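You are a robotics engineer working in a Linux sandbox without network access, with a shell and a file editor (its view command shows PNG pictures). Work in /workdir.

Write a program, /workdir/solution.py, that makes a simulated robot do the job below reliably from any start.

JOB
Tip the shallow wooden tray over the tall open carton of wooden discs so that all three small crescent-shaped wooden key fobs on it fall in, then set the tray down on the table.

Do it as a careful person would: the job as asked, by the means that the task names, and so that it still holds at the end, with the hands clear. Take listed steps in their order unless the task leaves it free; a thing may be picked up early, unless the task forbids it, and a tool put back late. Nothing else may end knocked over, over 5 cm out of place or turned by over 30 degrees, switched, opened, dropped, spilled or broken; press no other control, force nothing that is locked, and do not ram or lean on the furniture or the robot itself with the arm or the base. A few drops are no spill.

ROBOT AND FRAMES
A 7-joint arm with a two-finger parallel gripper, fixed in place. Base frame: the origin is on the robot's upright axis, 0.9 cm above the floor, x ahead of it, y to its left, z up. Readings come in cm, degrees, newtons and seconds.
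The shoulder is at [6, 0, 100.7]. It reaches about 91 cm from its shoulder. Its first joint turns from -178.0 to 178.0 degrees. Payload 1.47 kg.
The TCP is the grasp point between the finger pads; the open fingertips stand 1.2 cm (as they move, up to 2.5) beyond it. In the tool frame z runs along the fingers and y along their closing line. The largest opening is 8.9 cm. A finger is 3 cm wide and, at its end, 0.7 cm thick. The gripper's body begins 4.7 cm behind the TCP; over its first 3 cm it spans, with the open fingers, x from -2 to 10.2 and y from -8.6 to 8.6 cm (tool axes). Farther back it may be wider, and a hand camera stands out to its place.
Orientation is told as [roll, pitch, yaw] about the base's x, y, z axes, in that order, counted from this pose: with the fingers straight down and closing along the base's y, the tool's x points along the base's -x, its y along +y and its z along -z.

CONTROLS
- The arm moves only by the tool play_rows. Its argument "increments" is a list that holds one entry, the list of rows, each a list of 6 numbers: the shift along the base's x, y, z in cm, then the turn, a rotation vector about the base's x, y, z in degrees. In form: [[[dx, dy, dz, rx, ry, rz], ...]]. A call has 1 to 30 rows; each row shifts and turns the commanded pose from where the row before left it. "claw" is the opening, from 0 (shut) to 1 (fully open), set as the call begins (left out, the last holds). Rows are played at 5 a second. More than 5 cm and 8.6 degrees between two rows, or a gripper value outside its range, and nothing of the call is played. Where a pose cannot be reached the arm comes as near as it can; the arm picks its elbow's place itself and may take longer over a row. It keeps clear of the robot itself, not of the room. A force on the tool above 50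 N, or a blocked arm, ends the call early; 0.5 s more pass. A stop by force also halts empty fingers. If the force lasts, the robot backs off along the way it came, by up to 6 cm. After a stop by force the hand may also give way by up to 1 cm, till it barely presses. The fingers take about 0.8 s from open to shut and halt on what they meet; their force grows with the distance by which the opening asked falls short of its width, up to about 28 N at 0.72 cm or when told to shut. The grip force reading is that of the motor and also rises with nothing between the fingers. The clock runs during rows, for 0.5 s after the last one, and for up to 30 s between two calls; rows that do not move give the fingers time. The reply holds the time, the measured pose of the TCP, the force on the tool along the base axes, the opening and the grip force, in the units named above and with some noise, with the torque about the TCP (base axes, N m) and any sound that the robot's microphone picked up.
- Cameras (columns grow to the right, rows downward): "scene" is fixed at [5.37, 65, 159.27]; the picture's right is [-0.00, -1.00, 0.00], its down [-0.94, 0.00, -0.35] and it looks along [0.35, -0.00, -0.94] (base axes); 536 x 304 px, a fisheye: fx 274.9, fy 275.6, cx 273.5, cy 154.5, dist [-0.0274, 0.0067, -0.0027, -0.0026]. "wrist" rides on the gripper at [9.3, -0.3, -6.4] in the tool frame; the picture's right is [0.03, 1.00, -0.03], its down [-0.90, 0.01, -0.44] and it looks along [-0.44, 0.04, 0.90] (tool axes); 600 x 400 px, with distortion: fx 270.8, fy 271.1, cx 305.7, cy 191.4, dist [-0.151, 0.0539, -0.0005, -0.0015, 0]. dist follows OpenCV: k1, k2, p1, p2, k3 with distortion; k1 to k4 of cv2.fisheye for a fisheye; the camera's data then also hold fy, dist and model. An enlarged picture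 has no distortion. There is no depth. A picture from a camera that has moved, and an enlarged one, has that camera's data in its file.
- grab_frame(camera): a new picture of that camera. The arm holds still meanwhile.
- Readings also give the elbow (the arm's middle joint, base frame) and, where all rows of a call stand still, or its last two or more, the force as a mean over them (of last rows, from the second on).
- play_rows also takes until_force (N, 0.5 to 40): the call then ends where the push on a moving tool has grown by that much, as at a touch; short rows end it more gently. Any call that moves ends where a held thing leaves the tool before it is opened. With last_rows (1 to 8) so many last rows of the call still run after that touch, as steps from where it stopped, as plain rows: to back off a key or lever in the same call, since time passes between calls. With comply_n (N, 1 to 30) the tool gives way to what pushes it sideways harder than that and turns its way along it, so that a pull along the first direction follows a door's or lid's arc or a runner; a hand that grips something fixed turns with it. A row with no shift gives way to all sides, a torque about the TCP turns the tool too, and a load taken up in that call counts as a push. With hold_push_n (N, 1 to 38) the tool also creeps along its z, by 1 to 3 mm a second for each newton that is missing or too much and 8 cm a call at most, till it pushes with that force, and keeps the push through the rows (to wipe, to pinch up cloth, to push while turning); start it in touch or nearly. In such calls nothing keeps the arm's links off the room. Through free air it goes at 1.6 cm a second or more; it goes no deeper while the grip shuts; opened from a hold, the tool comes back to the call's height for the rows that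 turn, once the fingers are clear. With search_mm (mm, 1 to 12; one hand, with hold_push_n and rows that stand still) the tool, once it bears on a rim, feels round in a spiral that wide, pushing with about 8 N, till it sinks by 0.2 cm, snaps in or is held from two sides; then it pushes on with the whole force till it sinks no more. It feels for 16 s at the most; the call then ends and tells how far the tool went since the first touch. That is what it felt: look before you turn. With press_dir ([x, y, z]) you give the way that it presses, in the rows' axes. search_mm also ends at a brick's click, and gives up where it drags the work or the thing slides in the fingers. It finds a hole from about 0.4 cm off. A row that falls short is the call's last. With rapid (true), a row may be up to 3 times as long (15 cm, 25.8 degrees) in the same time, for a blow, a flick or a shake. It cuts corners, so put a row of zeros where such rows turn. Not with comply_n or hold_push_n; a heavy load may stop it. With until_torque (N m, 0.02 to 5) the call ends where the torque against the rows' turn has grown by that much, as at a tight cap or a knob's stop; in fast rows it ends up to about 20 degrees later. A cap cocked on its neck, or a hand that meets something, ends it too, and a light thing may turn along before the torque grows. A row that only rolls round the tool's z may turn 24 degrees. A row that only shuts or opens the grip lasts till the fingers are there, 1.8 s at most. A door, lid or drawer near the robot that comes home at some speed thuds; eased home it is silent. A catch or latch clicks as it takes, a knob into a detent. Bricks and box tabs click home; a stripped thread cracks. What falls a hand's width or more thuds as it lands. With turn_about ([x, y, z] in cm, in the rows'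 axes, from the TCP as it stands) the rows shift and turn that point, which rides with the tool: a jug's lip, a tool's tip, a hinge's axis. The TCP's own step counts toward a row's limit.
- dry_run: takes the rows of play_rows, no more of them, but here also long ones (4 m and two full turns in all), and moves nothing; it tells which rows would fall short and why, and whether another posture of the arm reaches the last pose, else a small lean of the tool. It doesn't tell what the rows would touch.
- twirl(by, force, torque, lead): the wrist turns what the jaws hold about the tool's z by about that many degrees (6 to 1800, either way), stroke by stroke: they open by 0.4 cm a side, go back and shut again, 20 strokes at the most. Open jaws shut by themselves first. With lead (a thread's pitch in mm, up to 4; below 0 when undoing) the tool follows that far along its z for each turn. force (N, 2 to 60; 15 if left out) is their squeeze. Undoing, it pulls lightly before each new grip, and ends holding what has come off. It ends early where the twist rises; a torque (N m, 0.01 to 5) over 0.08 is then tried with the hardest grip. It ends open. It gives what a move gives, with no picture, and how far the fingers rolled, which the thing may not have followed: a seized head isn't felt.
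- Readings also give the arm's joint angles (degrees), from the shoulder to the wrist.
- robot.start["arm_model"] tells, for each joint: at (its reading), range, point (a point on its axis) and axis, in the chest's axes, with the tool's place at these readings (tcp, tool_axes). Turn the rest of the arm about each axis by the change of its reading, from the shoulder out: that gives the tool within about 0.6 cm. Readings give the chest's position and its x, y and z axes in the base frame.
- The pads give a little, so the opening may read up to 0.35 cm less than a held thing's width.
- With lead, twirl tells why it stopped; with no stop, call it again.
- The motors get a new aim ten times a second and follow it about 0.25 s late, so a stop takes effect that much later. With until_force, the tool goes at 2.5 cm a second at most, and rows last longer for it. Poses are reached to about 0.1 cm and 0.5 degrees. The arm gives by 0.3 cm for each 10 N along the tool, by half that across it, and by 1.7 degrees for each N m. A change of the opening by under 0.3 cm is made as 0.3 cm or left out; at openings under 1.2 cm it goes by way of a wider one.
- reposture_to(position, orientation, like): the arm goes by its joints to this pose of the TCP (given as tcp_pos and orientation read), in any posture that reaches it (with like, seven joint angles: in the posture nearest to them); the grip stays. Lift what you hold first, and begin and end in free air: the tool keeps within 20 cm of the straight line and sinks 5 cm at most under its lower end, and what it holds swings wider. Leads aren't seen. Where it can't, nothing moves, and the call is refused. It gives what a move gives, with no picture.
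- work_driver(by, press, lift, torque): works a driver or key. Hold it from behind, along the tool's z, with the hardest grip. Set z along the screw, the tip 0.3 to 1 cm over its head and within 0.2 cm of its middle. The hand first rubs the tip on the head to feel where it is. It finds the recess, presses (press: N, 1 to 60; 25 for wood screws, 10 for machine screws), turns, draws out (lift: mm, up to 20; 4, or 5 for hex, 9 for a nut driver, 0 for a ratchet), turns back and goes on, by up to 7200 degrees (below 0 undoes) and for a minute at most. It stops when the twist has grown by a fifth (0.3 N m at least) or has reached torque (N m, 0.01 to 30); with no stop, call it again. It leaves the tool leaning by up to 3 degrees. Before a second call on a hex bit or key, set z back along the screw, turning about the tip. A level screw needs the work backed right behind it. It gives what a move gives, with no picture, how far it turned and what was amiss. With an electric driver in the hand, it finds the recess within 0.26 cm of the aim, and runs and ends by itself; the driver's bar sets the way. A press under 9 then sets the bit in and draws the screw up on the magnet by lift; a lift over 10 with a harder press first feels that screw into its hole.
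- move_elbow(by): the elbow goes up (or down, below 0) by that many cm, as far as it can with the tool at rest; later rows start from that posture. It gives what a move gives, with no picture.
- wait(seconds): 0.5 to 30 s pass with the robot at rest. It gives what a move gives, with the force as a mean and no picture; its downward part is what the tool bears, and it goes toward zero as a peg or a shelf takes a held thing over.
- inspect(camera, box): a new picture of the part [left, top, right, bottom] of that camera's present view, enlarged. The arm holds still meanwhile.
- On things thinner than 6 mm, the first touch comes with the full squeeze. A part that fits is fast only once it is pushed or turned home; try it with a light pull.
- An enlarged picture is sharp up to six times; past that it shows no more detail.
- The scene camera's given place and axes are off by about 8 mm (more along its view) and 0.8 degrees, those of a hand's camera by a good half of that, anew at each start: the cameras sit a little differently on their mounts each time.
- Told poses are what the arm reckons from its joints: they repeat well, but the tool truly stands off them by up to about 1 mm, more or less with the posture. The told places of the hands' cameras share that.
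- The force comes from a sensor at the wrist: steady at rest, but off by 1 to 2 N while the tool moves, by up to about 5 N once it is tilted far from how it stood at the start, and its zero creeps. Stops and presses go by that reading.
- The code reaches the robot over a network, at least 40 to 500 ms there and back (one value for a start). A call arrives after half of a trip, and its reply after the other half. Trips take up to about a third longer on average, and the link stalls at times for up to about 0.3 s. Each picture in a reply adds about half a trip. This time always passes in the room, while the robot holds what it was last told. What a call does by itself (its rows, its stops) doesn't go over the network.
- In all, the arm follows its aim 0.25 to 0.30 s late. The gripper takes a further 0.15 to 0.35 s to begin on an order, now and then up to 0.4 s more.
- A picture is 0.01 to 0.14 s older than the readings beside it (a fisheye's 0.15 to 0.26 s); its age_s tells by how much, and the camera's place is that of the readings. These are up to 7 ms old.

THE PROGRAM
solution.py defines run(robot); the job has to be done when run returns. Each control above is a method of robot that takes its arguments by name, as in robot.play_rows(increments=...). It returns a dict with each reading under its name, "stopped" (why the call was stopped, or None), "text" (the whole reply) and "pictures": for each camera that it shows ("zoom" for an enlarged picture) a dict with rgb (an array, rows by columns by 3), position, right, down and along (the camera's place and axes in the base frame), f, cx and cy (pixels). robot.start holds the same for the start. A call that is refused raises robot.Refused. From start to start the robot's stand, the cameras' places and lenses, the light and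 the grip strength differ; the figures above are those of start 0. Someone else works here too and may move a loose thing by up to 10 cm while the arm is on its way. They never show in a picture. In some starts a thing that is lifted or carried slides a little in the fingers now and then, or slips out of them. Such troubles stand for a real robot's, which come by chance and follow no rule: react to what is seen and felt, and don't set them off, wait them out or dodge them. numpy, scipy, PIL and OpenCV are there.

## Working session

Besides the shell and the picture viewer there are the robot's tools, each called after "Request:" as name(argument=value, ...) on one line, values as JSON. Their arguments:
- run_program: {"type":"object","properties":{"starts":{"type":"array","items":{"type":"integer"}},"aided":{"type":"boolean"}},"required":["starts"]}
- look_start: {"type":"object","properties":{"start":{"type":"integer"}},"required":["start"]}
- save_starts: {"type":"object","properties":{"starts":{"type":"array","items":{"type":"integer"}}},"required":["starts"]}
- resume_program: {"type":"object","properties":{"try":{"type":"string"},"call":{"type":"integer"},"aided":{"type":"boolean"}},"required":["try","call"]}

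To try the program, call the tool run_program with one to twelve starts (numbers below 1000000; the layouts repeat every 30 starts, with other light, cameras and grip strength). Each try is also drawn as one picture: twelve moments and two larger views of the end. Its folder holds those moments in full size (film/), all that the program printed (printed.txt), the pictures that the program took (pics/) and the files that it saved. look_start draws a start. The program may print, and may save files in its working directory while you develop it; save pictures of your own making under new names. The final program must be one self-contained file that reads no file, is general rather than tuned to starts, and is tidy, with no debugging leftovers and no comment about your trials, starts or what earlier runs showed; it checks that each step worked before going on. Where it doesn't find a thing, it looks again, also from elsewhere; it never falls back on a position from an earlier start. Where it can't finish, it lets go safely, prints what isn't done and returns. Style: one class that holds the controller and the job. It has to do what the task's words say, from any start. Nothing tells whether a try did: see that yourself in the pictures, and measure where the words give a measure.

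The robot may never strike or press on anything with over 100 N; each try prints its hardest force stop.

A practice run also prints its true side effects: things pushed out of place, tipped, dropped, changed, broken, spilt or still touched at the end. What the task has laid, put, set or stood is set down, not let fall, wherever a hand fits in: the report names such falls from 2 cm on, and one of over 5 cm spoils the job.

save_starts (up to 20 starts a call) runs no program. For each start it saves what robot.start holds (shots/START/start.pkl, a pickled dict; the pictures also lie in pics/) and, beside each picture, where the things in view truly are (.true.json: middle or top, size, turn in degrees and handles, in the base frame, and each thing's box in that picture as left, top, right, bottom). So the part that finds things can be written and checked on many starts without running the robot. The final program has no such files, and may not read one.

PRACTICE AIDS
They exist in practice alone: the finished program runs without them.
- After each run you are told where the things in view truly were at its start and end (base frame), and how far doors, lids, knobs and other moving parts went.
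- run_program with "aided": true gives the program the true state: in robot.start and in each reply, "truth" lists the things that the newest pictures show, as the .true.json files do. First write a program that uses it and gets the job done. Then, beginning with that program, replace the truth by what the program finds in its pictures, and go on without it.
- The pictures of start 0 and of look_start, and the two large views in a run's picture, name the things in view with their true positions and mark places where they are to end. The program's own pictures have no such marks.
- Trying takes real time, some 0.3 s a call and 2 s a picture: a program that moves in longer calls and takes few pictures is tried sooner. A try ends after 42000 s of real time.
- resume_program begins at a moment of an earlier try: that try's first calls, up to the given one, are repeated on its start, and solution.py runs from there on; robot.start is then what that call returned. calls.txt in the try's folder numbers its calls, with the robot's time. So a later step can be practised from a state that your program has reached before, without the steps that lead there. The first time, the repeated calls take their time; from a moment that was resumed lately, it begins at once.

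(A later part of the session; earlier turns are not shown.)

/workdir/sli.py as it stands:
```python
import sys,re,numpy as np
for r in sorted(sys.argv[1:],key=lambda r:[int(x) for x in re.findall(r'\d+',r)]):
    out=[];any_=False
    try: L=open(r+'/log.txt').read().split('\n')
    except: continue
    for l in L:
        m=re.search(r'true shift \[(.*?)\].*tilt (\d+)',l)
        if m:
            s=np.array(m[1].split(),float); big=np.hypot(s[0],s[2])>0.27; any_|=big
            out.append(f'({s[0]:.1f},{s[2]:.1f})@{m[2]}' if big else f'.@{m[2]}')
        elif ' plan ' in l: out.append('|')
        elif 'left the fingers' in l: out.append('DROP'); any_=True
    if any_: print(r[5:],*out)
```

```bash
cd /workdir && wc -l dev/main.py && cat dev/main.py
```

```text
902 dev/main.py
"""Tip a shallow tray of key fobs into a tall carton, then set the tray back on the table.

The wrist camera finds both things. The fingers pinch a long wall of the tray, leaning back so
that the camera keeps the pouring lip in sight, and the tray is turned about that lip in the
carton's mouth. After any trouble the tray is set down and the table is looked at afresh.

Lengths are in cm, angles in degrees, places in the base frame unless told otherwise. A box (the
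tray or the carton) is given by the middle of its rim, its yaw and its size; its first axis is
the way of pouring: along the tray, and across the carton.
"""
from contextlib import suppress
from copy import deepcopy
from types import SimpleNamespace

import cv2
import numpy as np
from scipy.optimize import least_squares
from scipy.spatial.transform import Rotation

X, Y, Z = np.eye(3)
FINGERS_DOWN = np.diag([-1.0, 1.0, -1.0])
SHOULDER = np.array([6.0, 0.0, 100.7])
ARM_REACH = 85
FULL_OPENING = 8.9
FINGER_REACH = 2.47  # of nearly shut fingers, beyond the TCP
FINGER_WIDTH = 3.0
CAMERA_CORNER = np.array([10.2, 0, -4.7])  # of the gripper's body, in the tool frame

# Nominal sizes, by which the things are recognised; the actual ones are measured.
SIZES = {"carton": np.array([10.2, 20.6, 13.4]), "tray": np.array([20.0, 14.0, 2.2])}
WALL = 0.5  # thickness of the tray's walls and floor
FOB_AREA = 9.5  # with its shadow
FOB_COUNT = 3
SIDES = ((0, 1), (1, 1), (0, -1), (1, -1))  # a box's sides, as axis and sign

SURVEY_HEADINGS = range(-80, 81, 20)  # farther round, the robot's own body hems the arm in
PINCH_OPENING = 3.0
LIP_DEPTH = 2.5  # below the carton's rim, for a short fall that leaves the discs lying
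RIM_CLEARANCE = 3.5
CARRY_HEIGHT = 3.0  # over the table; a slip does little harm from there
CARRY_STEP = 2.8  # for each row
POUR_TILT = 128
# By the tray's tilt: its roll, which gathers the fobs in the near half of the lip, and the lip's
# place from the middle of the carton's rim, such that they land on the middle of the discs.
POUR_PATH = {0: (0, -1.0, 0.5, RIM_CLEARANCE),
             13: (8, -1.0, 0.7, 3.0),
             70: (8, -1.0, 1.6, 2.2),
             82: (2, -1.0, 1.6, 2.2),
             102: (2, -1.7, 1.6, 2.2)}
MAX_ROUNDS = 16
MAX_REGRIPS = 5
MAX_REPEATS = 6  # of one and the same trouble


# ---------------------------------------------------------------- geometry

def turn(axis, angle):
    return Rotation.from_rotvec(axis * angle, degrees=True).as_matrix()


def wrap(angle, period=360):
    return (angle + period / 2) % period - period / 2


def bearing(point):
    """The direction in which a point lies from the shoulder."""
    return np.degrees(np.arctan2(point[1] - SHOULDER[1], point[0] - SHOULDER[0]))


def make_pose(tcp, axes):
    return SimpleNamespace(tcp=np.array(tcp, float), axes=axes)


def shifted(pose, shift):
    return make_pose(pose.tcp + shift, pose.axes)


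def tool_axes(roll, pitch, yaw):
    return Rotation.from_euler("xyz", [roll, pitch, yaw], degrees=True).as_matrix() @ FINGERS_DOWN


def tool_angles(axes):
    return Rotation.from_matrix(axes @ FINGERS_DOWN).as_euler("xyz", degrees=True)


def row_between(start, end):
    spin = Rotation.from_matrix(end.axes @ start.axes.T).as_rotvec(degrees=True)
    return np.concatenate([end.tcp - start.tcp, spin])


def finger_corner(axes):
    """From the TCP to the lowest corner of fingers that lean with the camera uppermost."""
    return axes @ [-FINGER_WIDTH / 2, 0, FINGER_REACH]


def make_box(rim, yaw, size):
    return SimpleNamespace(rim=np.array(rim, float), yaw=yaw, size=np.array(size, float),
                           axes=turn(Z, yaw))


def distance(box, other):
    return np.linalg.norm((box.rim - other.rim)[:2])


def box_corners(size):
    """A box's corners in its own frame; the first four are those at the lip."""
    return np.array([(x, y, z) for x in (0.5, -0.5) for y in (0.5, -0.5) for z in (0, -1)]) * size


def side_points(size, axis, sign):
    """Points along one outer edge of a box's rim, and their outward normal, in its own frame."""
    points = np.zeros((30, 3))
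    points[:, axis] = sign * size[axis] / 2
    points[:, 1 - axis] = np.linspace(-0.45, 0.45, len(points)) * size[1 - axis]
    return points, sign * np.eye(3)[axis]


def level_grid(middle, yaw, reach_x, reach_y, step):
    """A level grid of points; its first index runs along the yaw."""
    x, y = (np.arange(-round(reach / step), round(reach / step) + 1) * step
            for reach in (reach_x, reach_y))
    return middle + (x[:, None, None] * X + y[None, :, None] * Y) @ turn(Z, yaw).T


def make_grip(view, tray):
    """How the tray sits in the hand, from the view (or just the pose) at which it is pinched.

    Its slide is what has changed since: the shifts along the tray and upwards, the twist
    between the pads, and the turn about the pinched wall.
    """
    pinch = finger_corner(view.axes) + Z
    return SimpleNamespace(view=view, size=tray.size, axes=view.axes.T @ tray.axes,
                           pinch=(view.tcp + pinch - tray.rim) @ tray.axes,
                           offset=pinch @ view.axes, slide=np.zeros(4))


def held_points(pose, grip, points, slide=None):
    """Where points of the held tray's own frame are, for one slide or for an array of them."""
    along, up, twist, sag = np.transpose(grip.slide if slide is None else slide)
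    swing = Rotation.from_rotvec(np.stack([sag, twist, 0 * up], -1), degrees=True)
    shift = np.stack([along, 0 * up, up], -1)
    moved = (points - grip.pinch) @ swing.inv().as_matrix() + shift[..., None, :]
    return pose.tcp + (grip.offset + moved @ grip.axes.T) @ pose.axes.T


def holding_pose(grip, point, place, axes):
    """The tool's pose that gives the held tray these axes, with a point of it at a place."""
    pose = make_pose(np.zeros(3), axes @ turn(Y, -grip.slide[2]) @ grip.axes.T)
    return shifted(pose, place - held_points(pose, grip, point[None])[0])


# ---------------------------------------------------------------- pictures

def camera_axes(camera):
    return np.array([camera["right"], camera["down"], camera["along"]], float).T


def correct_view(view, mount_error):
    """Set a view's true place and axes from the told ones and the camera's error on its mount."""
    told = camera_axes(view.camera)
    view.eye = view.camera["position"] + told @ mount_error[:3]
    view.sight = told @ turn(mount_error[3:], 1)


def make_view(camera, mount, mount_error, opening):
    """A wrist picture with the tool's pose, and the part of it that the fingers leave free."""
    rgb = cv2.GaussianBlur(np.asarray(camera["rgb"], np.float32), (0, 0), 1.0)
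    told = camera_axes(camera)
    view = SimpleNamespace(camera=camera, rgb=rgb, warmth=rgb[..., 0] - 0.7 * rgb[..., 2],
                           free=np.ones(rgb.shape[:2], np.float32),
                           tcp=camera["position"] + told @ mount.tcp, axes=told @ mount.axes)
    correct_view(view, mount_error)
    tip = 1.7 if opening > 7 else 3.0
    for sign in (-1, 1):
        finger = [(x, sign * (opening / 2 + y), z) for x in (-2.0, 2.0)
                  for y, z in ((-0.6, tip), (1.6, tip), (-0.6, -4.5), (5.0, -4.5))]
        hide(view, view.tcp + np.array(finger) @ view.axes.T)
    return view


def project(view, points):
    camera = view.camera
    local = (points - view.eye) @ view.sight
    depth = np.maximum(local[..., 2], 0.1)
    x, y = local[..., 0] / depth, local[..., 1] / depth
    k1, k2, p1, p2, k3 = camera["dist"]
    r2 = np.minimum(x * x + y * y, 3.5)
    gain = 1 + r2 * (k1 + r2 * (k2 + r2 * k3)) + 2 * (p1 * y.clip(-2, 2) + p2 * x.clip(-2, 2))
    return np.stack([camera["cx"] + camera["f"] * (x * gain + p2 * r2),
                     camera["cy"] + camera["fy"] * (y * gain + p1 * r2)], -1)


def hide(view, corners):
    """Mark a convex body, and so what lies behind it, as not to be looked at."""
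    outline = cv2.convexHull(project(view, corners).clip(-4000, 4000).astype(np.int32))
    cv2.fillConvexPoly(view.free, outline, 0)


def without(view, boxes):
    """A copy of the view in which these boxes are hidden."""
    view = deepcopy(view)
    for box in boxes:
        hide(view, box.rim + box_corners(box.size) @ box.axes.T)
    return view


def sample(image, pixels):
    """The image's values at a two-dimensional array of pixels; zero outside it."""
    return cv2.remap(image, pixels.clip(-9, 9999).astype(np.float32), None, cv2.INTER_LINEAR)


def wood_map(view):
    """From 0 to 1, how clearly each pixel is warmer in colour than the dark table, yet not pink."""
    red, green, blue = view.rgb.transpose(2, 0, 1)
    dark = red + blue < np.percentile(red + blue, 50)

    def exceeds_blue(colour, margin):
        tint = (colour - blue) / (colour + blue + 12)
        return np.clip((tint - np.median(tint[dark]) - margin) / 0.08, 0, 1)

    return exceeds_blue(red, 0.07) * exceeds_blue(green, -0.04)


def texture(view, contrast):
    """From -1 to 1, the picture's fine detail, which saturates at about this contrast."""
    grey = np.log(view.rgb.mean(2) + 10)
    detail = cv2.GaussianBlur(grey, (0, 0), 1.5) - cv2.GaussianBlur(grey, (0, 0), 6)
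    return np.tanh(detail / contrast) * view.free


def likeness(a, b):
    return (a * b).sum(-1) / np.sqrt((a * a).sum(-1) * (b * b).sum(-1) + 1e-9)


def table_height(first, second):
    """The height of the level plane on which two views from above agree, or None."""
    details = [(view, texture(view, 0.1)) for view in (first, second)]
    middle = (first.eye + second.eye) / 2
    grid = level_grid(middle, 0, 42, 42, 0.6)

    def agreement(depth):
        return likeness(*(sample(detail, project(view, grid - depth * Z)).ravel()
                          for view, detail in details))

    depth = max(np.arange(35, 75, 1.0), key=agreement)
    depth = max(depth + np.arange(-1, 1.1, 0.2), key=agreement)
    return middle[2] - depth if agreement(depth) > 0.2 else None


def search_box(view, table_z, size):
    """The likely places within reach of a wood-coloured box of this size, the likeliest first."""
    step, reach = 0.5, min(62, round(1.2 * (view.eye[2] - table_z)))
    foot = np.array([view.eye[0], view.eye[1], table_z])
    places = level_grid(np.zeros(3), 0, reach, reach, step)
    wood = wood_map(view)
    layers = np.dstack([sample(shown * view.free, project(view, foot + height * Z + places))
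                        for height in (size[2], 0) for shown in (wood, 1 - wood)])
    count = len(layers)
    rows, columns = np.round(size[:2] * 0.8 / step).astype(int) | 1
    peaks = []
    for yaw in range(-90, 90, 4):
        spin = cv2.getRotationMatrix2D((count // 2, count // 2), -yaw, 1)
        turned = cv2.warpAffine(layers, spin, (count, count))
        rims = foot + size[2] * Z + places @ turn(Z, yaw).T
        possible = np.hypot(rims[..., 0] - SHOULDER[0], rims[..., 1] - SHOULDER[1]) < ARM_REACH
        contrasts = []
        for axis, sign in SIDES:
            strips = cv2.blur(turned, (columns, 1) if axis == 0 else (1, rows))
            inside, outside = (np.roll(strips, -sign * round((size[axis] / 2 + gap) / step), axis)
                               for gap in (-0.9, 1.0))
            # Where a wall's outer face is in sight, the outline runs along its foot.
            face_seen = -sign * places[..., axis] > size[axis] / 2
            contrasts.append(np.where(face_seen, inside[..., 2] * outside[..., 3],
                                      inside[..., 0] * outside[..., 1]))
            possible &= np.where(face_seen, outside[..., 2], outside[..., 0]) < 0.85
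        filled = np.minimum(2 * cv2.blur(turned[..., 0], (columns, rows)), 1)
        score = (0.7 * np.mean(contrasts, 0) + 0.3 * np.min(contrasts, 0)) * filled * possible
        is_peak = (score > 0.45) & (score == cv2.dilate(score, np.ones((21, 21))))
        for peak, rim in zip(score[is_peak], rims[is_peak]):
            rightwards = bearing(rim) - 90
            peaks.append((peak, make_box(rim, rightwards + wrap(yaw - rightwards, 180), size)))
    boxes = []
    for _, box in sorted(peaks, key=lambda peak: -peak[0]):
        if all(distance(box, other) > 5 for other in boxes):
            boxes.append(box)
    return boxes[:3]


def trace_outline(view, box, span):
    """For each side, the rays to the sharpest fall from wood to table near the box's outline."""
    offsets = np.arange(-span - 0.2, span + 0.21, 0.05)
    sides = []
    for axis, sign in SIDES:
        points, normal = side_points(box.size, axis, sign)
        at_foot = (view.eye - box.rim) @ box.axes @ normal > box.size[axis] / 2
        comb = points[:, None] + offsets[:, None] * normal - at_foot * box.size[2] * Z
        comb = box.rim + comb @ box.axes.T
        pixels = project(view, comb)
        warmth = sample(view.warmth, pixels)
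        fall = (warmth[:, :-8] - warmth[:, 8:]) / (np.abs(warmth).max(1, keepdims=True) + 10)
        seen = sample(view.free, pixels).min(1) > 0.99
        edges = comb[np.arange(len(comb)), fall.argmax(1) + 4][seen & (fall.max(1) > 0.2)]
        sides.append(SimpleNamespace(view=view, axis=axis, sign=sign, at_foot=at_foot,
                                     rays=(edges - view.eye) @ view.sight, seen=seen.sum()))
    return sides


def outline_errors(side, box):
    eye, rays = side.view.eye, side.rays @ side.view.sight.T
    hits = eye + rays * (box.rim[2] - side.at_foot * box.size[2] - eye[2]) / rays[:, 2:]
    return side.sign * (hits - box.rim) @ box.axes[:, side.axis] - box.size[side.axis] / 2


def fit_box(view, guess, least_sides=4):
    """The box fitted to its outline from a near guess; None unless the picture bears it out.

    Where fewer than three sides may be in sight, the box's height is left as it is.
    """
    stiffness = np.array([0.05, 0.05, 0.05 if least_sides > 2 else 50, 0.05])

    def changed(change):
        return make_box(guess.rim + change[:3], guess.yaw + change[3], guess.size)

    def errors(change, sides):
        box = changed(change)
        return np.concatenate([outline_errors(side, box) for side in sides] + [stiffness * change])

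    change = np.zeros(4)
    for span in (1.6, 0.9, 0.6):
        sides = trace_outline(view, changed(change), span)
        change = least_squares(errors, change, args=(sides,), loss="cauchy", f_scale=span / 4).x
    box = changed(change)
    support = [np.sum(np.abs(outline_errors(side, box)) < 0.45) / side.seen
               for side in sides if side.seen >= 6]
    if (len(support) < least_sides or np.sum(1 - np.array(support)) > min(0.6, len(support) / 4)
            or abs(change[2]) > 0.1 * (view.eye[2] - guess.rim[2])):
        return None
    return box


def adjust_scene(boxes, outlines, table_z, mount_error, table_felt):
    """Fit the boxes, the table's height and the camera's error on its mount to all outlines."""
    views = {id(side.view): side.view for name in boxes for side in outlines[name]}

    def unpack(values):
< truncated lines 348-600 >
...he sides, until both things are known."""
        ahead = bearing(self.pose.tcp)
        headings = sorted(SURVEY_HEADINGS, key=lambda heading: abs(heading - ahead))
        while len(self.boxes) < len(SIZES):
            if not headings:
                missing = " or the ".join(name for name in SIZES if name not in self.boxes)
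                self.boxes.clear()
                raise RuntimeError(f"found no trace of the {missing} on the table")
            for box in self.boxes.values():
                headings.sort(key=lambda heading: abs(heading - bearing(box.rim)))
            heading = headings.pop(0)
            views = [self.look_from(SHOULDER + turn(Z, heading) @ [52, side, 32], heading, 10)
                     for side in (-7, 7)]
            if not self.boxes and not self.table_felt:
                self.table_z = table_height(*views)
            if self.table_z is not None:
                for name in SIZES:
                    for view in views:
                        self.find(name, view, self.boxes.get(name))

    def look_over(self, name):
        """Find a thing from close above, searching again if it isn't there; gives the view."""
        for _ in range(4):
            self.survey()
            expected = self.boxes[name]
            view = self.look_from(expected.rim + 29 * Z, bearing(expected.rim))
            if not self.find(name, view):
                del self.boxes[name]
            elif distance(self.boxes[name], expected) < 3.5:
                return view
        raise RuntimeError(f"got no clear view of the {name}")

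    def look_at_load(self):
        """See how the tray now sits in the fingers; gives the view of what lies around it."""
        view = self.look()
        self.grip.slide = track_tray(view, self.grip)
        hide(view, held_points(view, self.grip, box_corners(self.grip.size + [0.8, 0.8, 0])))
        return view

    # ---- planning

    def lip_pose(self, grip, place, axes):
        """The tool's pose that holds the tray with its lip over a place, reaching down to it."""
        pose = holding_pose(grip, X * grip.size[0] / 2, place, axes)
        lowest = held_points(pose, grip, box_corners(grip.size)[:4])[:, 2].min()
        return shifted(pose, (place[2] - lowest) * Z)

    def side_pose(self, height):
        """The held tray at this height over the table, beside the carton's near end."""
        carton = self.boxes["carton"]
        lip = carton.size * [-0.5, -0.4, -1] + [-3, 0, height]
        return self.lip_pose(self.grip, carton.rim + carton.axes @ lip, carton.axes)

    def has_low_way(self, pose):
        """Whether the held tray can stay low between this pose and the carton's side."""
        carton = self.boxes["carton"]
        corners = held_points(pose, self.grip, box_corners(self.grip.size))
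        farthest = np.max((corners - carton.rim) @ carton.axes @ X)
        spin = np.linalg.norm(row_between(pose, self.side_pose(CARRY_HEIGHT))[3:])
        return not self.low_way_blocked and farthest < -carton.size[0] / 2 and spin < 50

    def pour_pose(self, grip, tilt, height=None):
        """The tray at this tilt, with its lip at this height over the carton's rim."""
        carton = self.boxes["carton"]
        columns = zip(*POUR_PATH.values())
        roll, *aim = (np.interp(tilt, list(POUR_PATH), column) for column in columns)
        swing = self.swing * np.interp(tilt, [28, 60, 70, POUR_TILT - 8], [1, 0, 0, -1])
        aim[0] += np.interp(swing, [-24, -16, 0], [1, 1.9, 0])
        aim[1] -= np.interp(self.swing, [16, 32], [0, 3])
        if height is not None:
            aim[2] = height
        axes = turn(Z, carton.yaw + swing) @ turn(X, roll) @ turn(Y, tilt)
        return self.lip_pose(grip, carton.rim + carton.axes @ aim, axes)

    def pour_arc(self, grip, start, end, height=None):
        tilts = np.linspace(start, end, int(abs(end - start) / 16) + 2)[1:]
        return [self.pour_pose(grip, tilt, height) for tilt in tilts]

    def home_pose(self, height):
        """The held tray at this height over the place that it was first taken from."""
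        yaw = self.boxes["tray"].yaw
        axes = turn(Z, yaw + wrap(self.home.yaw - yaw, 180))
        lip = [*self.home.rim[:2], self.table_z] + axes @ [self.grip.size[0] / 2, 0, height]
        return self.lip_pose(self.grip, lip, axes)

    def pinch_pose(self, lean, along):
        """The fingers astride the tray's right-hand wall, with their corner on its floor."""
        tray = self.boxes["tray"]
        axes = tool_axes(0, lean, tray.yaw + 180)
        corner = tray.rim + tray.axes @ [along, (WALL - tray.size[1]) / 2, WALL - tray.size[2]]
        return make_pose(corner - finger_corner(axes), axes)

    def free_spot(self, fob_points):
        """The place along the pinched wall, nearest its middle, with no fob in the way, or None."""
        tray = self.boxes["tray"]
        local = (fob_points - tray.rim) @ tray.axes
        near_wall = local[local[:, 1] < PINCH_OPENING / 2 + 1.2 - tray.size[1] / 2, 0]
        return next((along for along in (0, -1, 1, -2, 2, -3)
                     if np.all(np.abs(near_wall - along) > 0.8)), None)

    def plan_pinch(self, fob_points):
        """Choose a pinch, and a way of pouring, with which the arm reaches all the way."""
        seen = self.boxes["tray"]
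        for flip, lean in ((0, 45), (0, 37), (-180, 45), (-180, 37)):
            tray = self.boxes["tray"] = make_box(seen.rim, seen.yaw + flip, seen.size)
            if flip:
                self.outlines["tray"] = []
            along = self.free_spot(fob_points)
            if along is None:
                continue
            pinch = self.pinch_pose(lean, along)
            above = shifted(pinch, 15 * Z)
            if not self.in_reach(self.route([above, shifted(pinch, -2 * Z)])):
                continue
            grip = make_grip(pinch, tray)
            for swing in (0, 8, 16, 24, 32):
                self.swing = swing
                poses = self.route([above, pinch, above, shifted(self.pour_pose(grip, 0), 2 * Z)])
                if self.in_reach(poses + self.pour_arc(grip, 0, POUR_TILT + 4)):
                    return lean, along
        self.boxes["tray"] = seen
        raise RuntimeError("found no hold with which the arm can tip the tray over the carton")

    # ---- steps

    def pinch_tray(self, fob_points):
        lean, along = self.plan_pinch(fob_points)
        for height, least_sides in ((15, 3), (4, 2)):
            self.follow(self.route([shifted(self.pinch_pose(lean, along), height * Z)]),
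                        opening=PINCH_OPENING)
            if not self.find("tray", self.look(), self.boxes["tray"], least_sides):
                raise RuntimeError("the tray isn't where it was")
            if not self.table_felt:
                self.adjust()
        pinch = self.pinch_pose(lean, along)
        self.follow([shifted(pinch, 2.8 * Z)])
        # Going no deeper than needed keeps a tray that juts over the table's edge from tipping.
        self.sink(3.0 if self.table_felt else 4.5)
        if not -1.0 < self.pose.tcp[2] - pinch.tcp[2] < 1.2:
            raise RuntimeError("the fingers didn't come down on the tray's floor")
        floor_z = (self.pose.tcp + finger_corner(self.pose.axes))[2]
        self.play([[0, 0, 0.04, 0, 0, 0]])
        self.set_fingers(0)
        tray = None
        if 0.6 * WALL < self.reading["width"] < 1.6 * WALL:
            if not self.table_felt:
                self.table_z, self.table_felt = floor_z - WALL, True
                self.adjust()
            view = self.look()
            tray = fit_box(without(view, [self.boxes["carton"]]), self.boxes["tray"], least_sides=2)
        if not tray:
            self.set_fingers(PINCH_OPENING)
            raise RuntimeError("the fingers didn't close on the tray's wall")
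        self.home = self.home or tray
        self.grip = make_grip(view, tray)
        self.tray_set_down = False

    def check_hold(self):
        """Look at the load, and call for a new grip if it has slid far."""
        self.look_at_load()
        _, up, twist, _ = self.grip.slide
        if (up < -0.5 or abs(twist) > 8) and self.regrips < MAX_REGRIPS:
            self.regrips += 1
            raise RuntimeError("the tray has slid in the fingers")

    def check_carton(self):
        """Look at the load, and see that the carton's rim runs past it where it should."""
        carton = self.boxes["carton"]
        seen = fit_box(self.look_at_load(), carton, least_sides=0)
        # A place that was doubted before has since been borne out by a full view from above.
        if not any(box and distance(box, carton) < 1.3 for box in (seen, self.doubted_carton)):
            self.doubted_carton, self.low_way_blocked = carton, True
            raise RuntimeError("the carton isn't where it was")

    def lift_tray(self):
        """Lift it a little, away from the carton in case it lies against that."""
        tray, carton = self.boxes["tray"], self.boxes["carton"]
        away = (tray.rim - carton.rim)[:2] / distance(tray, carton)
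        self.follow([shifted(self.pose, [*(1.2 * away), CARRY_HEIGHT])], step=1.0)

    def carry_to_carton(self):
        """Feel the way low over the table, rise beside the carton, and see that it is there."""
        if self.has_low_way(self.pose):
            way = self.rows_along([self.side_pose(CARRY_HEIGHT)], step=1.0, spin=3.0)
            if self.play(way + [np.zeros(6)], until_force=3):
                self.low_way_blocked = True
                raise RuntimeError("the tray met something on its way")
            self.check_hold()
        self.rise_to(self.pour_pose(self.grip, 0).tcp[2], step=CARRY_STEP)
        self.check_hold()
        self.follow(self.route([self.pour_pose(self.grip, 0)]), step=CARRY_STEP)
        self.check_carton()

    def tip_tray(self):
        """Let the fobs slide gently to the lip, lower it into the carton, and tip them over it."""
        grip = self.grip
        creep = [self.pour_pose(grip, tilt) for tilt in np.arange(13, 29, 1.25)]
        self.follow(creep + self.pour_arc(grip, 28, 70), spin=4.0)
        self.check_carton()
        self.follow(self.pour_arc(grip, 70, 82), spin=4.0)
        height = -LIP_DEPTH
        dip = self.rows_along([self.pour_pose(grip, 82, height)], step=0.4, spin=2.0)
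        # The lip stays above the rim where it lies too far askew to fit in, or meets something.
        if self.swing > 16 or self.play(dip, until_force=2.5):
            height = 1.5
            self.follow([self.pour_pose(grip, 82, height)])
        self.follow(self.pour_arc(grip, 82, POUR_TILT, height), spin=2.5)

    def load_height(self):
        lowest = held_points(self.pose, self.grip, box_corners(self.grip.size))[:, 2].min()
        return lowest - self.table_z

    def bring_tray_down(self, pose_at):
        """Clear the carton, level the tray on the way to a place, and sink there."""
        height = self.boxes["carton"].size[2] + RIM_CLEARANCE
        self.rise_to(self.pose.tcp[2] + height - self.load_height(), step=1.5)
        forward, _, upward = (self.pose.axes @ self.grip.axes).T
        tilt = np.degrees(np.arctan2(-forward[2], upward[2]))
        if tilt > 15:
            arc = self.pour_arc(self.grip, tilt, 0, RIM_CLEARANCE)
            step = (self.side_pose(height).tcp - arc[-1].tcp) / len(arc)
            way = [shifted(pose, count * step) for count, pose in enumerate(arc, 1)]
            self.follow(way, exact=False)
        self.look_at_load()
        self.follow(self.route([pose_at(height), pose_at(CARRY_HEIGHT)]), step=CARRY_STEP)

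    def put_tray_down(self):
        """Take the tray back to its place, and let go once the table bears it."""
        if not self.has_low_way(self.home_pose(CARRY_HEIGHT)):
            self.bring_tray_down(self.home_pose)
        elif self.load_height() > CARRY_HEIGHT + 2 or not self.has_low_way(self.pose):
            self.bring_tray_down(self.side_pose)
        self.follow([self.home_pose(CARRY_HEIGHT)], step=CARRY_STEP)
        self.look_at_load()
        self.follow([self.home_pose(1.5)], step=1.5)
        self.touch_down(4)
        if self.pose.tcp[2] > self.home_pose(1.0).tcp[2]:
            self.touch_down(3)
        self.let_go()
        self.tray_set_down = True

    def let_go(self):
        self.lose_grip()
        self.set_fingers(PINCH_OPENING)

    def do_round(self):
        """See how things stand and do what is left; gives what is amiss once that is all."""
        if self.grip:
            self.put_tray_down()
        tray_view, carton_view = self.look_over("tray"), self.look_over("carton")
        count, fob_points = fobs_on_tray(tray_view, self.boxes["tray"])
        surroundings = without(carton_view, self.boxes.values())
        if count >= FOB_COUNT or not self.clean_surroundings:
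            self.clean_surroundings = surroundings
        emptied = self.pours and not count
        if emptied and self.tray_set_down:
            if fobs_on_table(self.clean_surroundings, surroundings, self.table_z):
                return ["a fob seems to lie on the table beside the carton"]
            if self.fobs_poured < FOB_COUNT:
                return [f"only {self.fobs_poured} fobs were seen on the tray before it was tipped"]
            return []
        self.pinch_tray(fob_points)
        self.lift_tray()
        if not emptied:
            self.carry_to_carton()
            self.tip_tray()
            self.pours += 1
            self.fobs_poured += count
        self.put_tray_down()
        return None

    def give_up(self):
        """Leave the tray on whatever bears it and take the hand away; gives what is amiss."""
        if self.grip:
            with suppress(RuntimeError, self.robot.Refused):
                self.put_tray_down()
        with suppress(RuntimeError, self.robot.Refused):
            if self.grip:
                self.touch_down(self.pose.tcp[2] - self.table_z)
                self.let_go()
        with suppress(RuntimeError, self.robot.Refused):
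            self.rise_clear()
        amiss = ["the tray wasn't seen to be empty" if self.pours else "the fobs aren't tipped in"]
        return amiss + ([] if self.tray_set_down else ["the tray isn't set down in its place"])

    def work(self):
        amiss, troubles = None, []
        for _ in range(MAX_ROUNDS):
            try:
                amiss = self.do_round()
            except (RuntimeError, self.robot.Refused) as trouble:
                print(f"Trouble: {trouble}.")
                troubles.append(str(trouble))
            if amiss is not None or (troubles and troubles.count(troubles[-1]) == MAX_REPEATS):
                break
        if amiss is None:
            amiss = self.give_up()
        if amiss:
            print(f"Not done: {'; '.join(amiss)}.")
        else:
            print("Done: the fobs are tipped into the carton and the tray is on the table.")


def run(robot):
    TrayTipper(robot).work()
```

```bash
cd /workdir && cat dev/dbg.py mk.py ed.py chk.sh sl.sh; sh chk.sh 036
```

```text
# ======== development wrapper
import pickle as _pk, copy as _cp, traceback as _tb
np.set_printoptions(precision=2,suppress=True,linewidth=200)
_S=SimpleNamespace(log=None,job=None,n=0,T={},fobs=[])
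def _p(*a):
    print('%5.1f'%_S.job.reading['clock'],*a,file=_S.log); _S.log.flush()
def _note(r):
    fobs=[]
    for t in r.get('truth',[]):
        if t['name']=='wooden drying tray': _S.T['tray']=t
        if t['name']=='open carton': _S.T['carton']=t
        if t['name']=='wooden key fob': fobs.append(t['centre'])
    _S.fobs=fobs
def _err(name,b):
    t=_S.T.get(name)
    if b is None: return None
    if not t: return np.r_[b.rim,b.yaw]
    return np.r_[b.rim-np.r_[t['centre'][:2],t['foot_top_z'][1]],wrap(b.yaw-t['yaw'],180)]
def _wrap(name,after):
    holder=TrayTipper if hasattr(TrayTipper,name) else None
    f=getattr(holder,name) if holder else globals()[name]
    def g(*a,**k):
        try: r=f(*a,**k)
        except RuntimeError as e:
            if name=='do_round': _p('TROUBLE',e)
            raise
        after(r,*a,**k); return r
    if holder: setattr(holder,name,g)
    else: globals()[name]=g
class _R:
    def __init__(s,r): s.r=r; s.start=r.start; s.Refused=r.Refused; _note(r.start)
    def __getattr__(s,n):
        def g(**k):
            if n=='play_rows' and _S.job.grip and _S.drop:
                _S.calls+=1
                if _S.calls==_S.drop[0]:
                    rows=k['increments'][0]; m=max(1,int(_S.drop[1]*len(rows))); _S.drop=None
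                    r=s.r.play_rows(increments=[rows[:m]]); _note(r); _p('FORCED DROP',r['tcp_pos'],r['orientation'],_S.T.get('tray'))
                    s.r.play_rows(increments=[rows[m:m+2] or [[0]*6]],claw=0.15)
                    k=dict(increments=[[[0]*6]*3],claw=0)
            r=getattr(s.r,n)(**k); _note(r)
            if n=='play_rows': _p('  mv',len(k['increments'][0]),r['tcp_pos'],r['orientation'],r['width'],r['grasp_force'],'J',[round(j) for j in r['joint angles']],(r['stopped'] or '')[:70],[l for l in r['text'].split('\n') if 'sound' in l or 'short' in l or 'thud' in l] or '', _S.T.get('tray',{}).get('centre',''))
            if n=='reposture_to': _p('elbow',r['elbow'],r['joint angles'],r['stopped'],r['text'][:150].replace('\n',' | '))
            if n=='dry_run' and 'short' in r['text']: _p('dry',r['text'][:130])
            if n=='grab_frame': _S.n+=1; _S.truth=r.get('truth')
            return r
        return g
def _dump(tag,view,**k):
    j=_S.job
    _pk.dump(dict(camera=view.camera,mount=j.mount,me=j.mount_error,w=j.reading['width'],truth=_S.truth,boxes=j.boxes,table_z=j.table_z,**k),open(f'{_S.n:02d}_{tag}.pkl','wb'))
def _trk(r,view,grip):
    _dump('trk',view); t=_S.T.get('tray'); e=''
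    if t:
        A=view.axes@grip.axes; c=np.array([[0,0,-1.1]])
        e=f"true shift {(t['centre']-held_points(view,grip,c,np.zeros(4))[0])@A} err {(held_points(view,grip,c,r)[0]-t['centre'])@A} tilt {t['tilt']}"
    _p('track',np.round(r,1),e)
_wrap('track_tray',_trk)
_wrap('look',lambda r,s:(_dump('v',r),setattr(_S,'view',r)))
_wrap('find',lambda r,s,name,*a,**k:_p('find',_S.n,name,_err(name,s.boxes[name]) if r else 'NO'))
_wrap('adjust',lambda r,s:_p('adjust',s.mount_error,*[f'{n} {_err(n,b)} {b.size}' for n,b in s.boxes.items()]))
_wrap('table_height',lambda r,*a:_p('table',r))
_wrap('fobs_on_tray',lambda r,*a:_p('fobs',r[0],len(r[1])))
_wrap('plan_pinch',lambda r,s,*a:_p('plan',r,s.swing))
_wrap('look_at_load',lambda r,s:_p('cartonchk',[(int(x.seen),len(x.rays),round(float(np.median(outline_errors(x,s.boxes['carton']))),1) if len(x.rays) else 0) for x in trace_outline(r,s.boxes['carton'],0.8)]))
_wrap('fit_box',lambda r,v,g,least_sides=4:least_sides or _p('refit',r and round(distance(r,g),2)))
_wrap('fobs_on_table',lambda r,*a:_p('strays',r))
_wrap('do_round',lambda r,s:None)
_DROPS={}
def run(robot):
    _S.log=open('log.txt','w'); _S.job=TrayTipper(_R(robot))
    _S.calls=0; _S.key=tuple(_S.T.get('carton',{}).get('centre',[])[:2]); _S.drop=_DROPS.get(_S.key)
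    try:
        _S.job.work()
        j=_S.job
        if _S.T and len(j.boxes)==2: j.look_over('carton'); j.rise_to(118); j.follow(j.route([make_pose([35,-25,120],tool_axes(0,0,140))]),exact=False)
    except Exception: _p(_tb.format_exc()); raise
# usage: mk.py start:call:fraction ...   (builds a practice solution.py with forced drops)
import sys,json,glob
D={}
for a in sys.argv[1:]:
    s,c,f=a.split(':')
    for g in glob.glob(f'shots/{s}/pics/*.true.json')+glob.glob(f'shots/{s}/*.true.json'):
        T=json.load(open(g)); T=T if isinstance(T,list) else T.get('things',T)
        for t in T:
            if t['name']=='open carton': D[tuple(t['centre'][:2])]=(int(c),float(f))
print(D)
open('solution.py','w').write(open('dev/main.py').read()+open('dev/dbg.py').read().replace('_DROPS={}',f'_DROPS={D}'))
s=open('dev/main.py').read()
def rep(a,b):
    global s
    assert s.count(a)==1,(s.count(a),a)
    s=s.replace(a,b)
def between(a,b,new):
    global s
    i=s.index(a); j=s.index(b,i); s=s[:i]+new+s[j:]
def save(): open('dev/main.py','w').write(s)
python3 heap3.py runs/$1_*; python3 sli.py runs/$1_* | cut -c1-220
echo reach $(grep -c "out of reach" runs/$1_*/log.txt | cut -d: -f2)
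echo refit $(grep -h "refit" runs/$1_*/log.txt | awk '{print $3}')
echo fobs $(grep -h " fobs " runs/$1_*/log.txt | awk '{print $3}')
awk -v a=$2 -v b=$3 '$1+0>=a && $1+0<=b' runs/$1/log.txt | grep -vE "find|adjust|cartonchk" | sed -E 's/ J \[[^]]*\]//; s/the force on the tool changed.*aske?//' | cut -c1-150
036_start103  narr 0.1/3/1 wide 0.5/6/3  other 0.1/3/0 [ 2.4 -7.7 -6.4] [ 3.7 -4.1 -6.2] [ 3.6 -1.  -5.8]
036_start104  narr 0.2/1/1 wide 0.2/1/0  other 0.2/1/1 [ 2.6 -5.2 -6.1] [ 2.5 -7.5 -7. ] [ 3.6 -1.8 -5.8]
036_start105  narr 0.1/0/1 wide 0.3/3/0  other 0.1/1/1 [ 2.5 -2.5 -5.4] [ 3.  -4.8 -6.1] [ 0.8 -0.7 -4.7]
036_start106  narr 0.5/2/1 wide 0.4/7/2  other 0.1/2/1 [ 2.  -7.6 -6.5] [ 3.8 -6.8 -7. ] [ 3.7  0.7 -5.8]
036_start107  narr 0.2/2/0 wide 0.1/5/0  other 0.1/2/0 [ 2.9 -3.4 -5.7] [ 4.3 -5.4 -6.2] [ 3.4 -0.5 -5.6]
036_start108  narr 0.3/6/2 wide 0.1/0/0  other 0.2/6/0 [ 3.3 -3.9 -6. ] [ 1.6 -6.8 -6.5] [-3.4 -3.7 -7.9]
036_start109  narr 0.1/3/0 wide 0.3/6/0  other 0.1/2/0 [ 1.9 -3.5 -5.4] [ 3.7 -3.5 -6.1] [ 3.4  0.6 -5.6]
036_start110  narr 0.1/2/0 wide 0.3/3/0  other 0.1/2/0 [ 2.2 -2.2 -5.3] [ 3.7 -3.4 -6.1] [ 2.9 -1.6 -4.5]
036_start111  narr 0.0/1/0 wide 0.2/3/1  other 0.1/1/1 [ 3.6 -4.9 -6.3] [ 3.5 -8.1 -6.9] [ 0.9  2.4 -4.6]
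036_start112  narr 0.6/3/1 wide 0.4/6/3  other 0.1/3/2 [ 2.8 -3.9 -5.9] [ 4.3 -4.  -6.1] [ 3.8 -1.1 -5.3]
036_start113  narr 0.1/2/0 wide 0.2/3/1  other 0.1/2/1 [ 2.6 -3.  -5.6] [ 2.9 -5.  -6.1] [ 3.2 -1.  -5.6]
036_start114  narr 0.1/1/1 wide 0.1/1/1  other 0.1/1/1 [ 2.6 -0.9 -5.3] [ 2.6 -4.4 -5.8] [ 0.6 -0.8 -4.2]
036_start103 | .@0 (0.0,-0.6)@1 (0.0,-0.9)@1 (0.7,-1.5)@68 (1.0,-1.7)@10 (1.0,-1.7)@6
036_start104 | .@0 .@0 (0.1,-0.3)@1 (0.1,-0.4)@70 (0.1,-0.3)@1 (0.1,-0.3)@1
036_start106 | (0.0,-0.4)@1 (0.0,-0.5)@1 (-0.0,-0.5)@1 (0.1,-0.4)@71 (0.0,-0.4)@0 (0.0,-0.5)@0
036_start109 | .@0 (0.0,-0.7)@1 (0.1,-0.8)@1 (0.0,-0.8)@2 | | | | | | (-0.0,-0.7)@1 (-0.0,-0.7)@1 | .@0 .@0 (-0.0,-0.6)@1 (0.1,-0.9)@69 (1.1,-0.9)@8 (1.0,-1.0)@3
036_start110 | .@1 (-0.1,-0.3)@1 (-0.1,-0.3)@1 .@70 .@2 .@1
036_start113 | .@0 .@0 (0.1,-0.8)@1 (0.4,-1.1)@68 (0.3,-1.3)@5 (0.3,-1.3)@3 | | .@0 .@0 .@1 .@71 (1.2,-0.1)@2 (1.3,-0.1)@1
036_start114 | .@0 .@0 (0.0,-0.7)@1 (0.0,-0.8)@70 (0.0,-0.7)@1 (0.1,-1.2)@2
reach 0 0 0 0 0 0 0 0 0 0 3 0
refit 0.05 0.29 0.02 0.14 0.06 0.11 0.38 0.63 0.07 0.29 0.02 0.1 0.03 0.25 0.3 0.62 0.09 0.33 0.1 0.27 0.07 0.23 0.05 0.22 0.02 0.24
fobs 3 0 3 0 3 0 3 0 3 0 3 0 3 3 3 3 3 3 3 3 0 3 0 3 0 3 0 3 0 0 0 3 0
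```

```bash
cd /workdir && sed -n 340,605p dev/main.py
```

```text
def adjust_scene(boxes, outlines, table_z, mount_error, table_felt):
    """Fit the boxes, the table's height and the camera's error on its mount to all outlines."""
    views = {id(side.view): side.view for name in boxes for side in outlines[name]}

    def unpack(values):
        return {name: make_box([x, y, values[6] + size[2]], yaw, size)
                for name, (x, y, yaw, *size) in zip(boxes, values[7:].reshape(-1, 6))}

    def errors(values):
        for view in views.values():
            correct_view(view, values[:6])
        parts = [values[:6] / 0.5, [20 * table_felt * (values[6] - table_z)]]
        for name, box in unpack(values).items():
            parts.append((box.size / SIZES[name] - 1) / 0.04)
            parts += [3 * outline_errors(side, box) for side in outlines[name]]
        return np.concatenate(parts)

    values = np.concatenate([mount_error, [table_z]]
                            + [[*box.rim[:2], box.yaw, *box.size] for box in boxes.values()])
    values = least_squares(errors, values, loss="soft_l1", ftol=1e-4, max_nfev=20).x
    return unpack(values), values[6], values[:6]


def fobs_on_tray(view, tray):
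    """About how many fobs lie on the tray, and the points of its floor that they cover."""
    step = 0.1
    floor = level_grid((WALL - tray.size[2]) * Z, 0, *(tray.size[:2] / 2 - WALL - 0.8), step)
    pixels = project(view, tray.rim + floor @ tray.axes.T)
    shade = np.log(sample(view.rgb, pixels) + 12)
    energy = 0
    for axis in (0, 1):
        # The grain and the walls' shadows run straight across the floor; the fobs' edges don't.
        slope = np.gradient(shade, step, axis=axis)
        straight = np.median(slope, axis=1 - axis, keepdims=True)
        energy = energy + np.minimum(slope ** 2, (slope - straight) ** 2).mean(2)
    edges = ((energy > 0.4 ** 2) & (sample(view.free, pixels) > 0.99)).astype(np.uint8)
    covered = np.zeros_like(edges)
    count = 0
    for contour in cv2.findContours(edges, cv2.RETR_EXTERNAL, cv2.CHAIN_APPROX_SIMPLE)[0]:
        hull = cv2.convexHull(contour)
        area = cv2.contourArea(hull) * step ** 2
        if area > 1.5 and min(cv2.minAreaRect(hull)[1]) * step > 0.8:
            cv2.fillConvexPoly(covered, hull, 1)
            count += max(1, round(area / FOB_AREA))
    return count, tray.rim + floor[covered > 0] @ tray.axes.T


def fobs_on_table(before, after, table_z):
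    """Whether wood of the size of a fob or a few lies where an earlier view showed bare table."""
    step = 0.2
    grid = level_grid([*after.eye[:2], table_z], 0, 28, 28, step)
    bare = sample((1 - wood_map(before)) * before.free, project(before, grid)) > 0.6
    wood = sample(wood_map(after) * after.free, project(after, grid)) > 0.95
    new = cv2.erode(bare.astype(np.uint8), np.ones((5, 5))) & wood
    new = cv2.morphologyEx(new, cv2.MORPH_OPEN, np.ones((5, 5)))
    shares = cv2.connectedComponentsWithStats(new)[2][1:, cv2.CC_STAT_AREA] * step ** 2 / FOB_AREA
    return bool(np.any((shares > 0.3) & (shares < 0.8 * FOB_COUNT)))


def track_tray(view, grip):
    """The held tray's slide with which its floor and rim look as they did when it was pinched."""
    random = np.random.default_rng(0)
    ahead, aside = grip.size[:2] / 2
    floor = WALL - grip.size[2]
    points = np.vstack([
        random.uniform([0, WALL - aside, floor], [ahead - 2, aside - 2, floor], (700, 3)),
        random.uniform([ahead - WALL, -aside, 0], [ahead + 0.1, aside, 0], (300, 3)),
        random.uniform([0, aside - WALL, 0], [ahead, aside + 0.1, 0], (200, 3))])
    pixels = project(grip.view, held_points(grip.view, grip, points, np.zeros((1, 4))))
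    before = sample(texture(grip.view, 0.015), pixels)[0]
    points, before = points[before != 0], before[before != 0]
    detail = texture(view, 0.015)

    def ranked(slides):
        now = sample(detail, project(view, held_points(view, grip, points, slides)))
        change = np.sum(((slides - grip.slide) / [1.3, 1.5, 4, 4]) ** 2, 1)
        impossible = (slides[:, 1] > 0.15) | (slides[:, 1] < floor + 0.3)
        return slides[np.argsort(0.04 * change + impossible - likeness(now, before))]

    slides = grip.slide + random.normal(size=(4000, 4)) * [0.7, 0.8, 3, 1.5]
    for spread in (1, 0.7, 0.4, 0.2, 0.1):
        leaders = ranked(np.vstack([slides, grip.slide]))[:20]
        scatter = random.normal(size=(400, 4)) * [0.15, 0.15, 1.2, 0.6] * spread
        slides = np.vstack([leaders, np.repeat(leaders, 20, 0) + scatter])
    return ranked(slides)[0]


# ---------------------------------------------------------------- controller and job

class TrayTipper:
    """The controller and the job. A step that doesn't work out raises RuntimeError."""

    def __init__(self, robot):
        self.robot = robot
        self.reading = robot.start
        camera = robot.start["pictures"]["wrist"]
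        self.mount = make_pose((self.pose.tcp - camera["position"]) @ camera_axes(camera),
                               camera_axes(camera).T @ self.pose.axes)
        self.mount_error = np.zeros(6)
        self.table_z = None
        self.table_felt = False
        self.boxes = {}
        self.outlines = {}
        self.home = None  # where the tray was first taken from
        self.grip = None
        self.swing = 0  # of the hand towards the robot at both ends of the tipping, to save reach
        self.low_way_blocked = False
        self.doubted_carton = None
        self.clean_surroundings = None  # a view round the carton, with the fobs still on the tray
        self.regrips = 0
        self.pours = 0
        self.fobs_poured = 0
        self.tray_set_down = True

    # ---- moving

    @property
    def pose(self):
        return make_pose(self.reading["tcp_pos"], tool_axes(*self.reading["orientation"]))

    def play(self, rows, **options):
        """Play rows, and give the reason if they were stopped."""
        for first in range(0, len(rows), 30):
            self.reading = self.robot.play_rows(
                increments=[np.array(rows[first:first + 30], float).tolist()], **options)
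            if self.grip and self.reading["width"] < WALL / 3:
                self.lose_grip()
                raise RuntimeError("the tray left the fingers")
            if self.reading["stopped"]:
                return self.reading["stopped"]
        return None

    def lose_grip(self):
        """Note that the tray is no longer held, and is to be looked for below where it was."""
        self.boxes["tray"].rim[:2] = held_points(self.pose, self.grip, np.zeros((1, 3)))[0, :2]
        self.outlines["tray"] = []
        self.grip = None

    def rows_along(self, poses, step, spin):
        rows = []
        for start, end in zip([self.pose] + poses, poses):
            row = row_between(start, end)
            count = int(max(np.linalg.norm(row[:3]) / step, np.linalg.norm(row[3:]) / spin)) + 1
            rows += [row / count] * count
        return rows

    def follow(self, poses, step=4.5, spin=8.4, opening=None, exact=True):
        """Go through the poses, and check that the last one is reached."""
        options = {} if opening is None else {"claw": opening / FULL_OPENING}
        for _ in range(2):
            stopped = self.play(self.rows_along(poses, step, spin) + [np.zeros(6)], **options)
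            miss = row_between(self.pose, poses[-1])
            if np.linalg.norm(miss[:3]) < 0.5 and np.linalg.norm(miss[3:]) < 2.5:
                return
            if stopped:
                break
            poses = poses[-1:]
        if exact:
            raise RuntimeError(stopped or "the arm fell short of a pose")

    def route(self, goals):
        """Poses through the goals that turn the hand the way round which its last joint allows."""
        poses, start, wrist = [], self.pose, self.reading["joint angles"][6]
        for goal in goals:
            begin, end = tool_angles(start.axes), tool_angles(goal.axes)
            wrist += wrap(bearing(goal.tcp) - bearing(start.tcp))
            final_wrist = wrap(bearing(goal.tcp) + 180 - end[2])
            change = end - begin
            change[2] = wrist - final_wrist + wrap(change[2] - wrist + final_wrist)
            for share in np.linspace(0, 1, int(abs(change[2]) / 45) + 2)[1:]:
                poses.append(make_pose(start.tcp + share * (goal.tcp - start.tcp),
                                       tool_axes(*(begin + share * change))))
            start, wrist = goal, final_wrist
        return poses

    def in_reach(self, poses):
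        rows = [row_between(start, end).tolist() for start, end in zip([self.pose] + poses, poses)]
        return "fall short" not in self.robot.dry_run(increments=[rows])["text"]

    def set_fingers(self, opening):
        self.play([np.zeros(6)] * 3, claw=opening / FULL_OPENING)

    def sink(self, depth):
        """Sink gently, and tell whether something bore the hand within that depth."""
        return bool(self.play([[0, 0, -0.25, 0, 0, 0]] * round(depth / 0.25), until_force=3))

    def touch_down(self, depth):
        if not self.sink(depth):
            raise RuntimeError("felt nothing under the hand")

    def rise_to(self, height, **options):
        if self.pose.tcp[2] < height - 0.5:
            self.follow([shifted(self.pose, (height - self.pose.tcp[2]) * Z)], **options)

    def rise_clear(self):
        """Take the empty hand straight up, above everything on the table."""
        if self.table_z is not None:
            overhang = max(0, -(self.pose.axes @ CAMERA_CORNER)[2])
            self.rise_to(self.table_z + SIZES["carton"][2] + 6 + overhang, exact=False)

    def untwist_arm(self):
        """In free air, bring the arm back into one upright plane, from which it reaches best."""
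        joints = np.array(self.reading["joint angles"])
        if abs(joints[2]) > 20:
            joints[[0, 2, 4]] = bearing(self.pose.tcp), 0, 0
            with suppress(self.robot.Refused):
                self.reading = self.robot.reposture_to(
                    position=self.reading["tcp_pos"], orientation=self.reading["orientation"],
                    like=joints.tolist())

    # ---- looking

    def look(self):
        camera = self.robot.grab_frame(camera="wrist")["pictures"]["wrist"]
        return make_view(camera, self.mount, self.mount_error, self.reading["width"])

    def look_from(self, eye, heading, slant=0):
        """Look down from a place, slanting outwards; from nearer by if it is out of reach."""
        self.rise_clear()
        squint = np.degrees(np.arccos(self.mount.axes[2, 2]))
        for nearer in (0, 4, 8, 12):
            axes = tool_axes(0, squint + slant + 1.5 * nearer, heading + 180)
            tcp = eye - nearer * turn(Z, heading) @ X + axes @ self.mount.axes.T @ self.mount.tcp
            poses = self.route([make_pose(tcp, axes)])
            if self.in_reach(poses):
                self.follow(poses, opening=FULL_OPENING, exact=False)
                break
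        self.untwist_arm()
        return self.look()

    def find(self, name, view, guess=None, least_sides=4):
        """Look for a thing in a view; if it is there, note its place and its outline."""
        others = [box for other, box in self.boxes.items() if other != name]
        view = without(view, others)
        known = self.boxes.get(name)
        size = known.size if known else SIZES[name]
        for place in [guess] if guess else search_box(view, self.table_z, size):
            # A close neighbour may hide one side.
            hidden = any(distance(place, other) < 24 for other in others)
            box = fit_box(view, place, max(least_sides - hidden, 2))
            if box:
                break
        else:
            return False
        unmoved = known and distance(box, known) < 2 and abs(wrap(box.yaw - known.yaw)) < 4
        earlier = self.outlines[name][-28:] if unmoved else []
        self.boxes[name] = box
        self.outlines[name] = earlier + trace_outline(view, box, 0.6)
        return True

    def adjust(self):
        boxes = {name: box for name, box in self.boxes.items() if self.outlines[name]}
        boxes, self.table_z, self.mount_error = adjust_scene(
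            boxes, self.outlines, self.table_z, self.mount_error, self.table_felt)
        self.boxes.update(boxes)

    def survey(self):
        """Look round from high up, ever farther to the sides, until both things are known."""
        ahead = bearing(self.pose.tcp)
        headings = sorted(SURVEY_HEADINGS, key=lambda heading: abs(heading - ahead))
        while len(self.boxes) < len(SIZES):
            if not headings:
                missing = " or the ".join(name for name in SIZES if name not in self.boxes)
                self.boxes.clear()
                raise RuntimeError(f"found no trace of the {missing} on the table")
```

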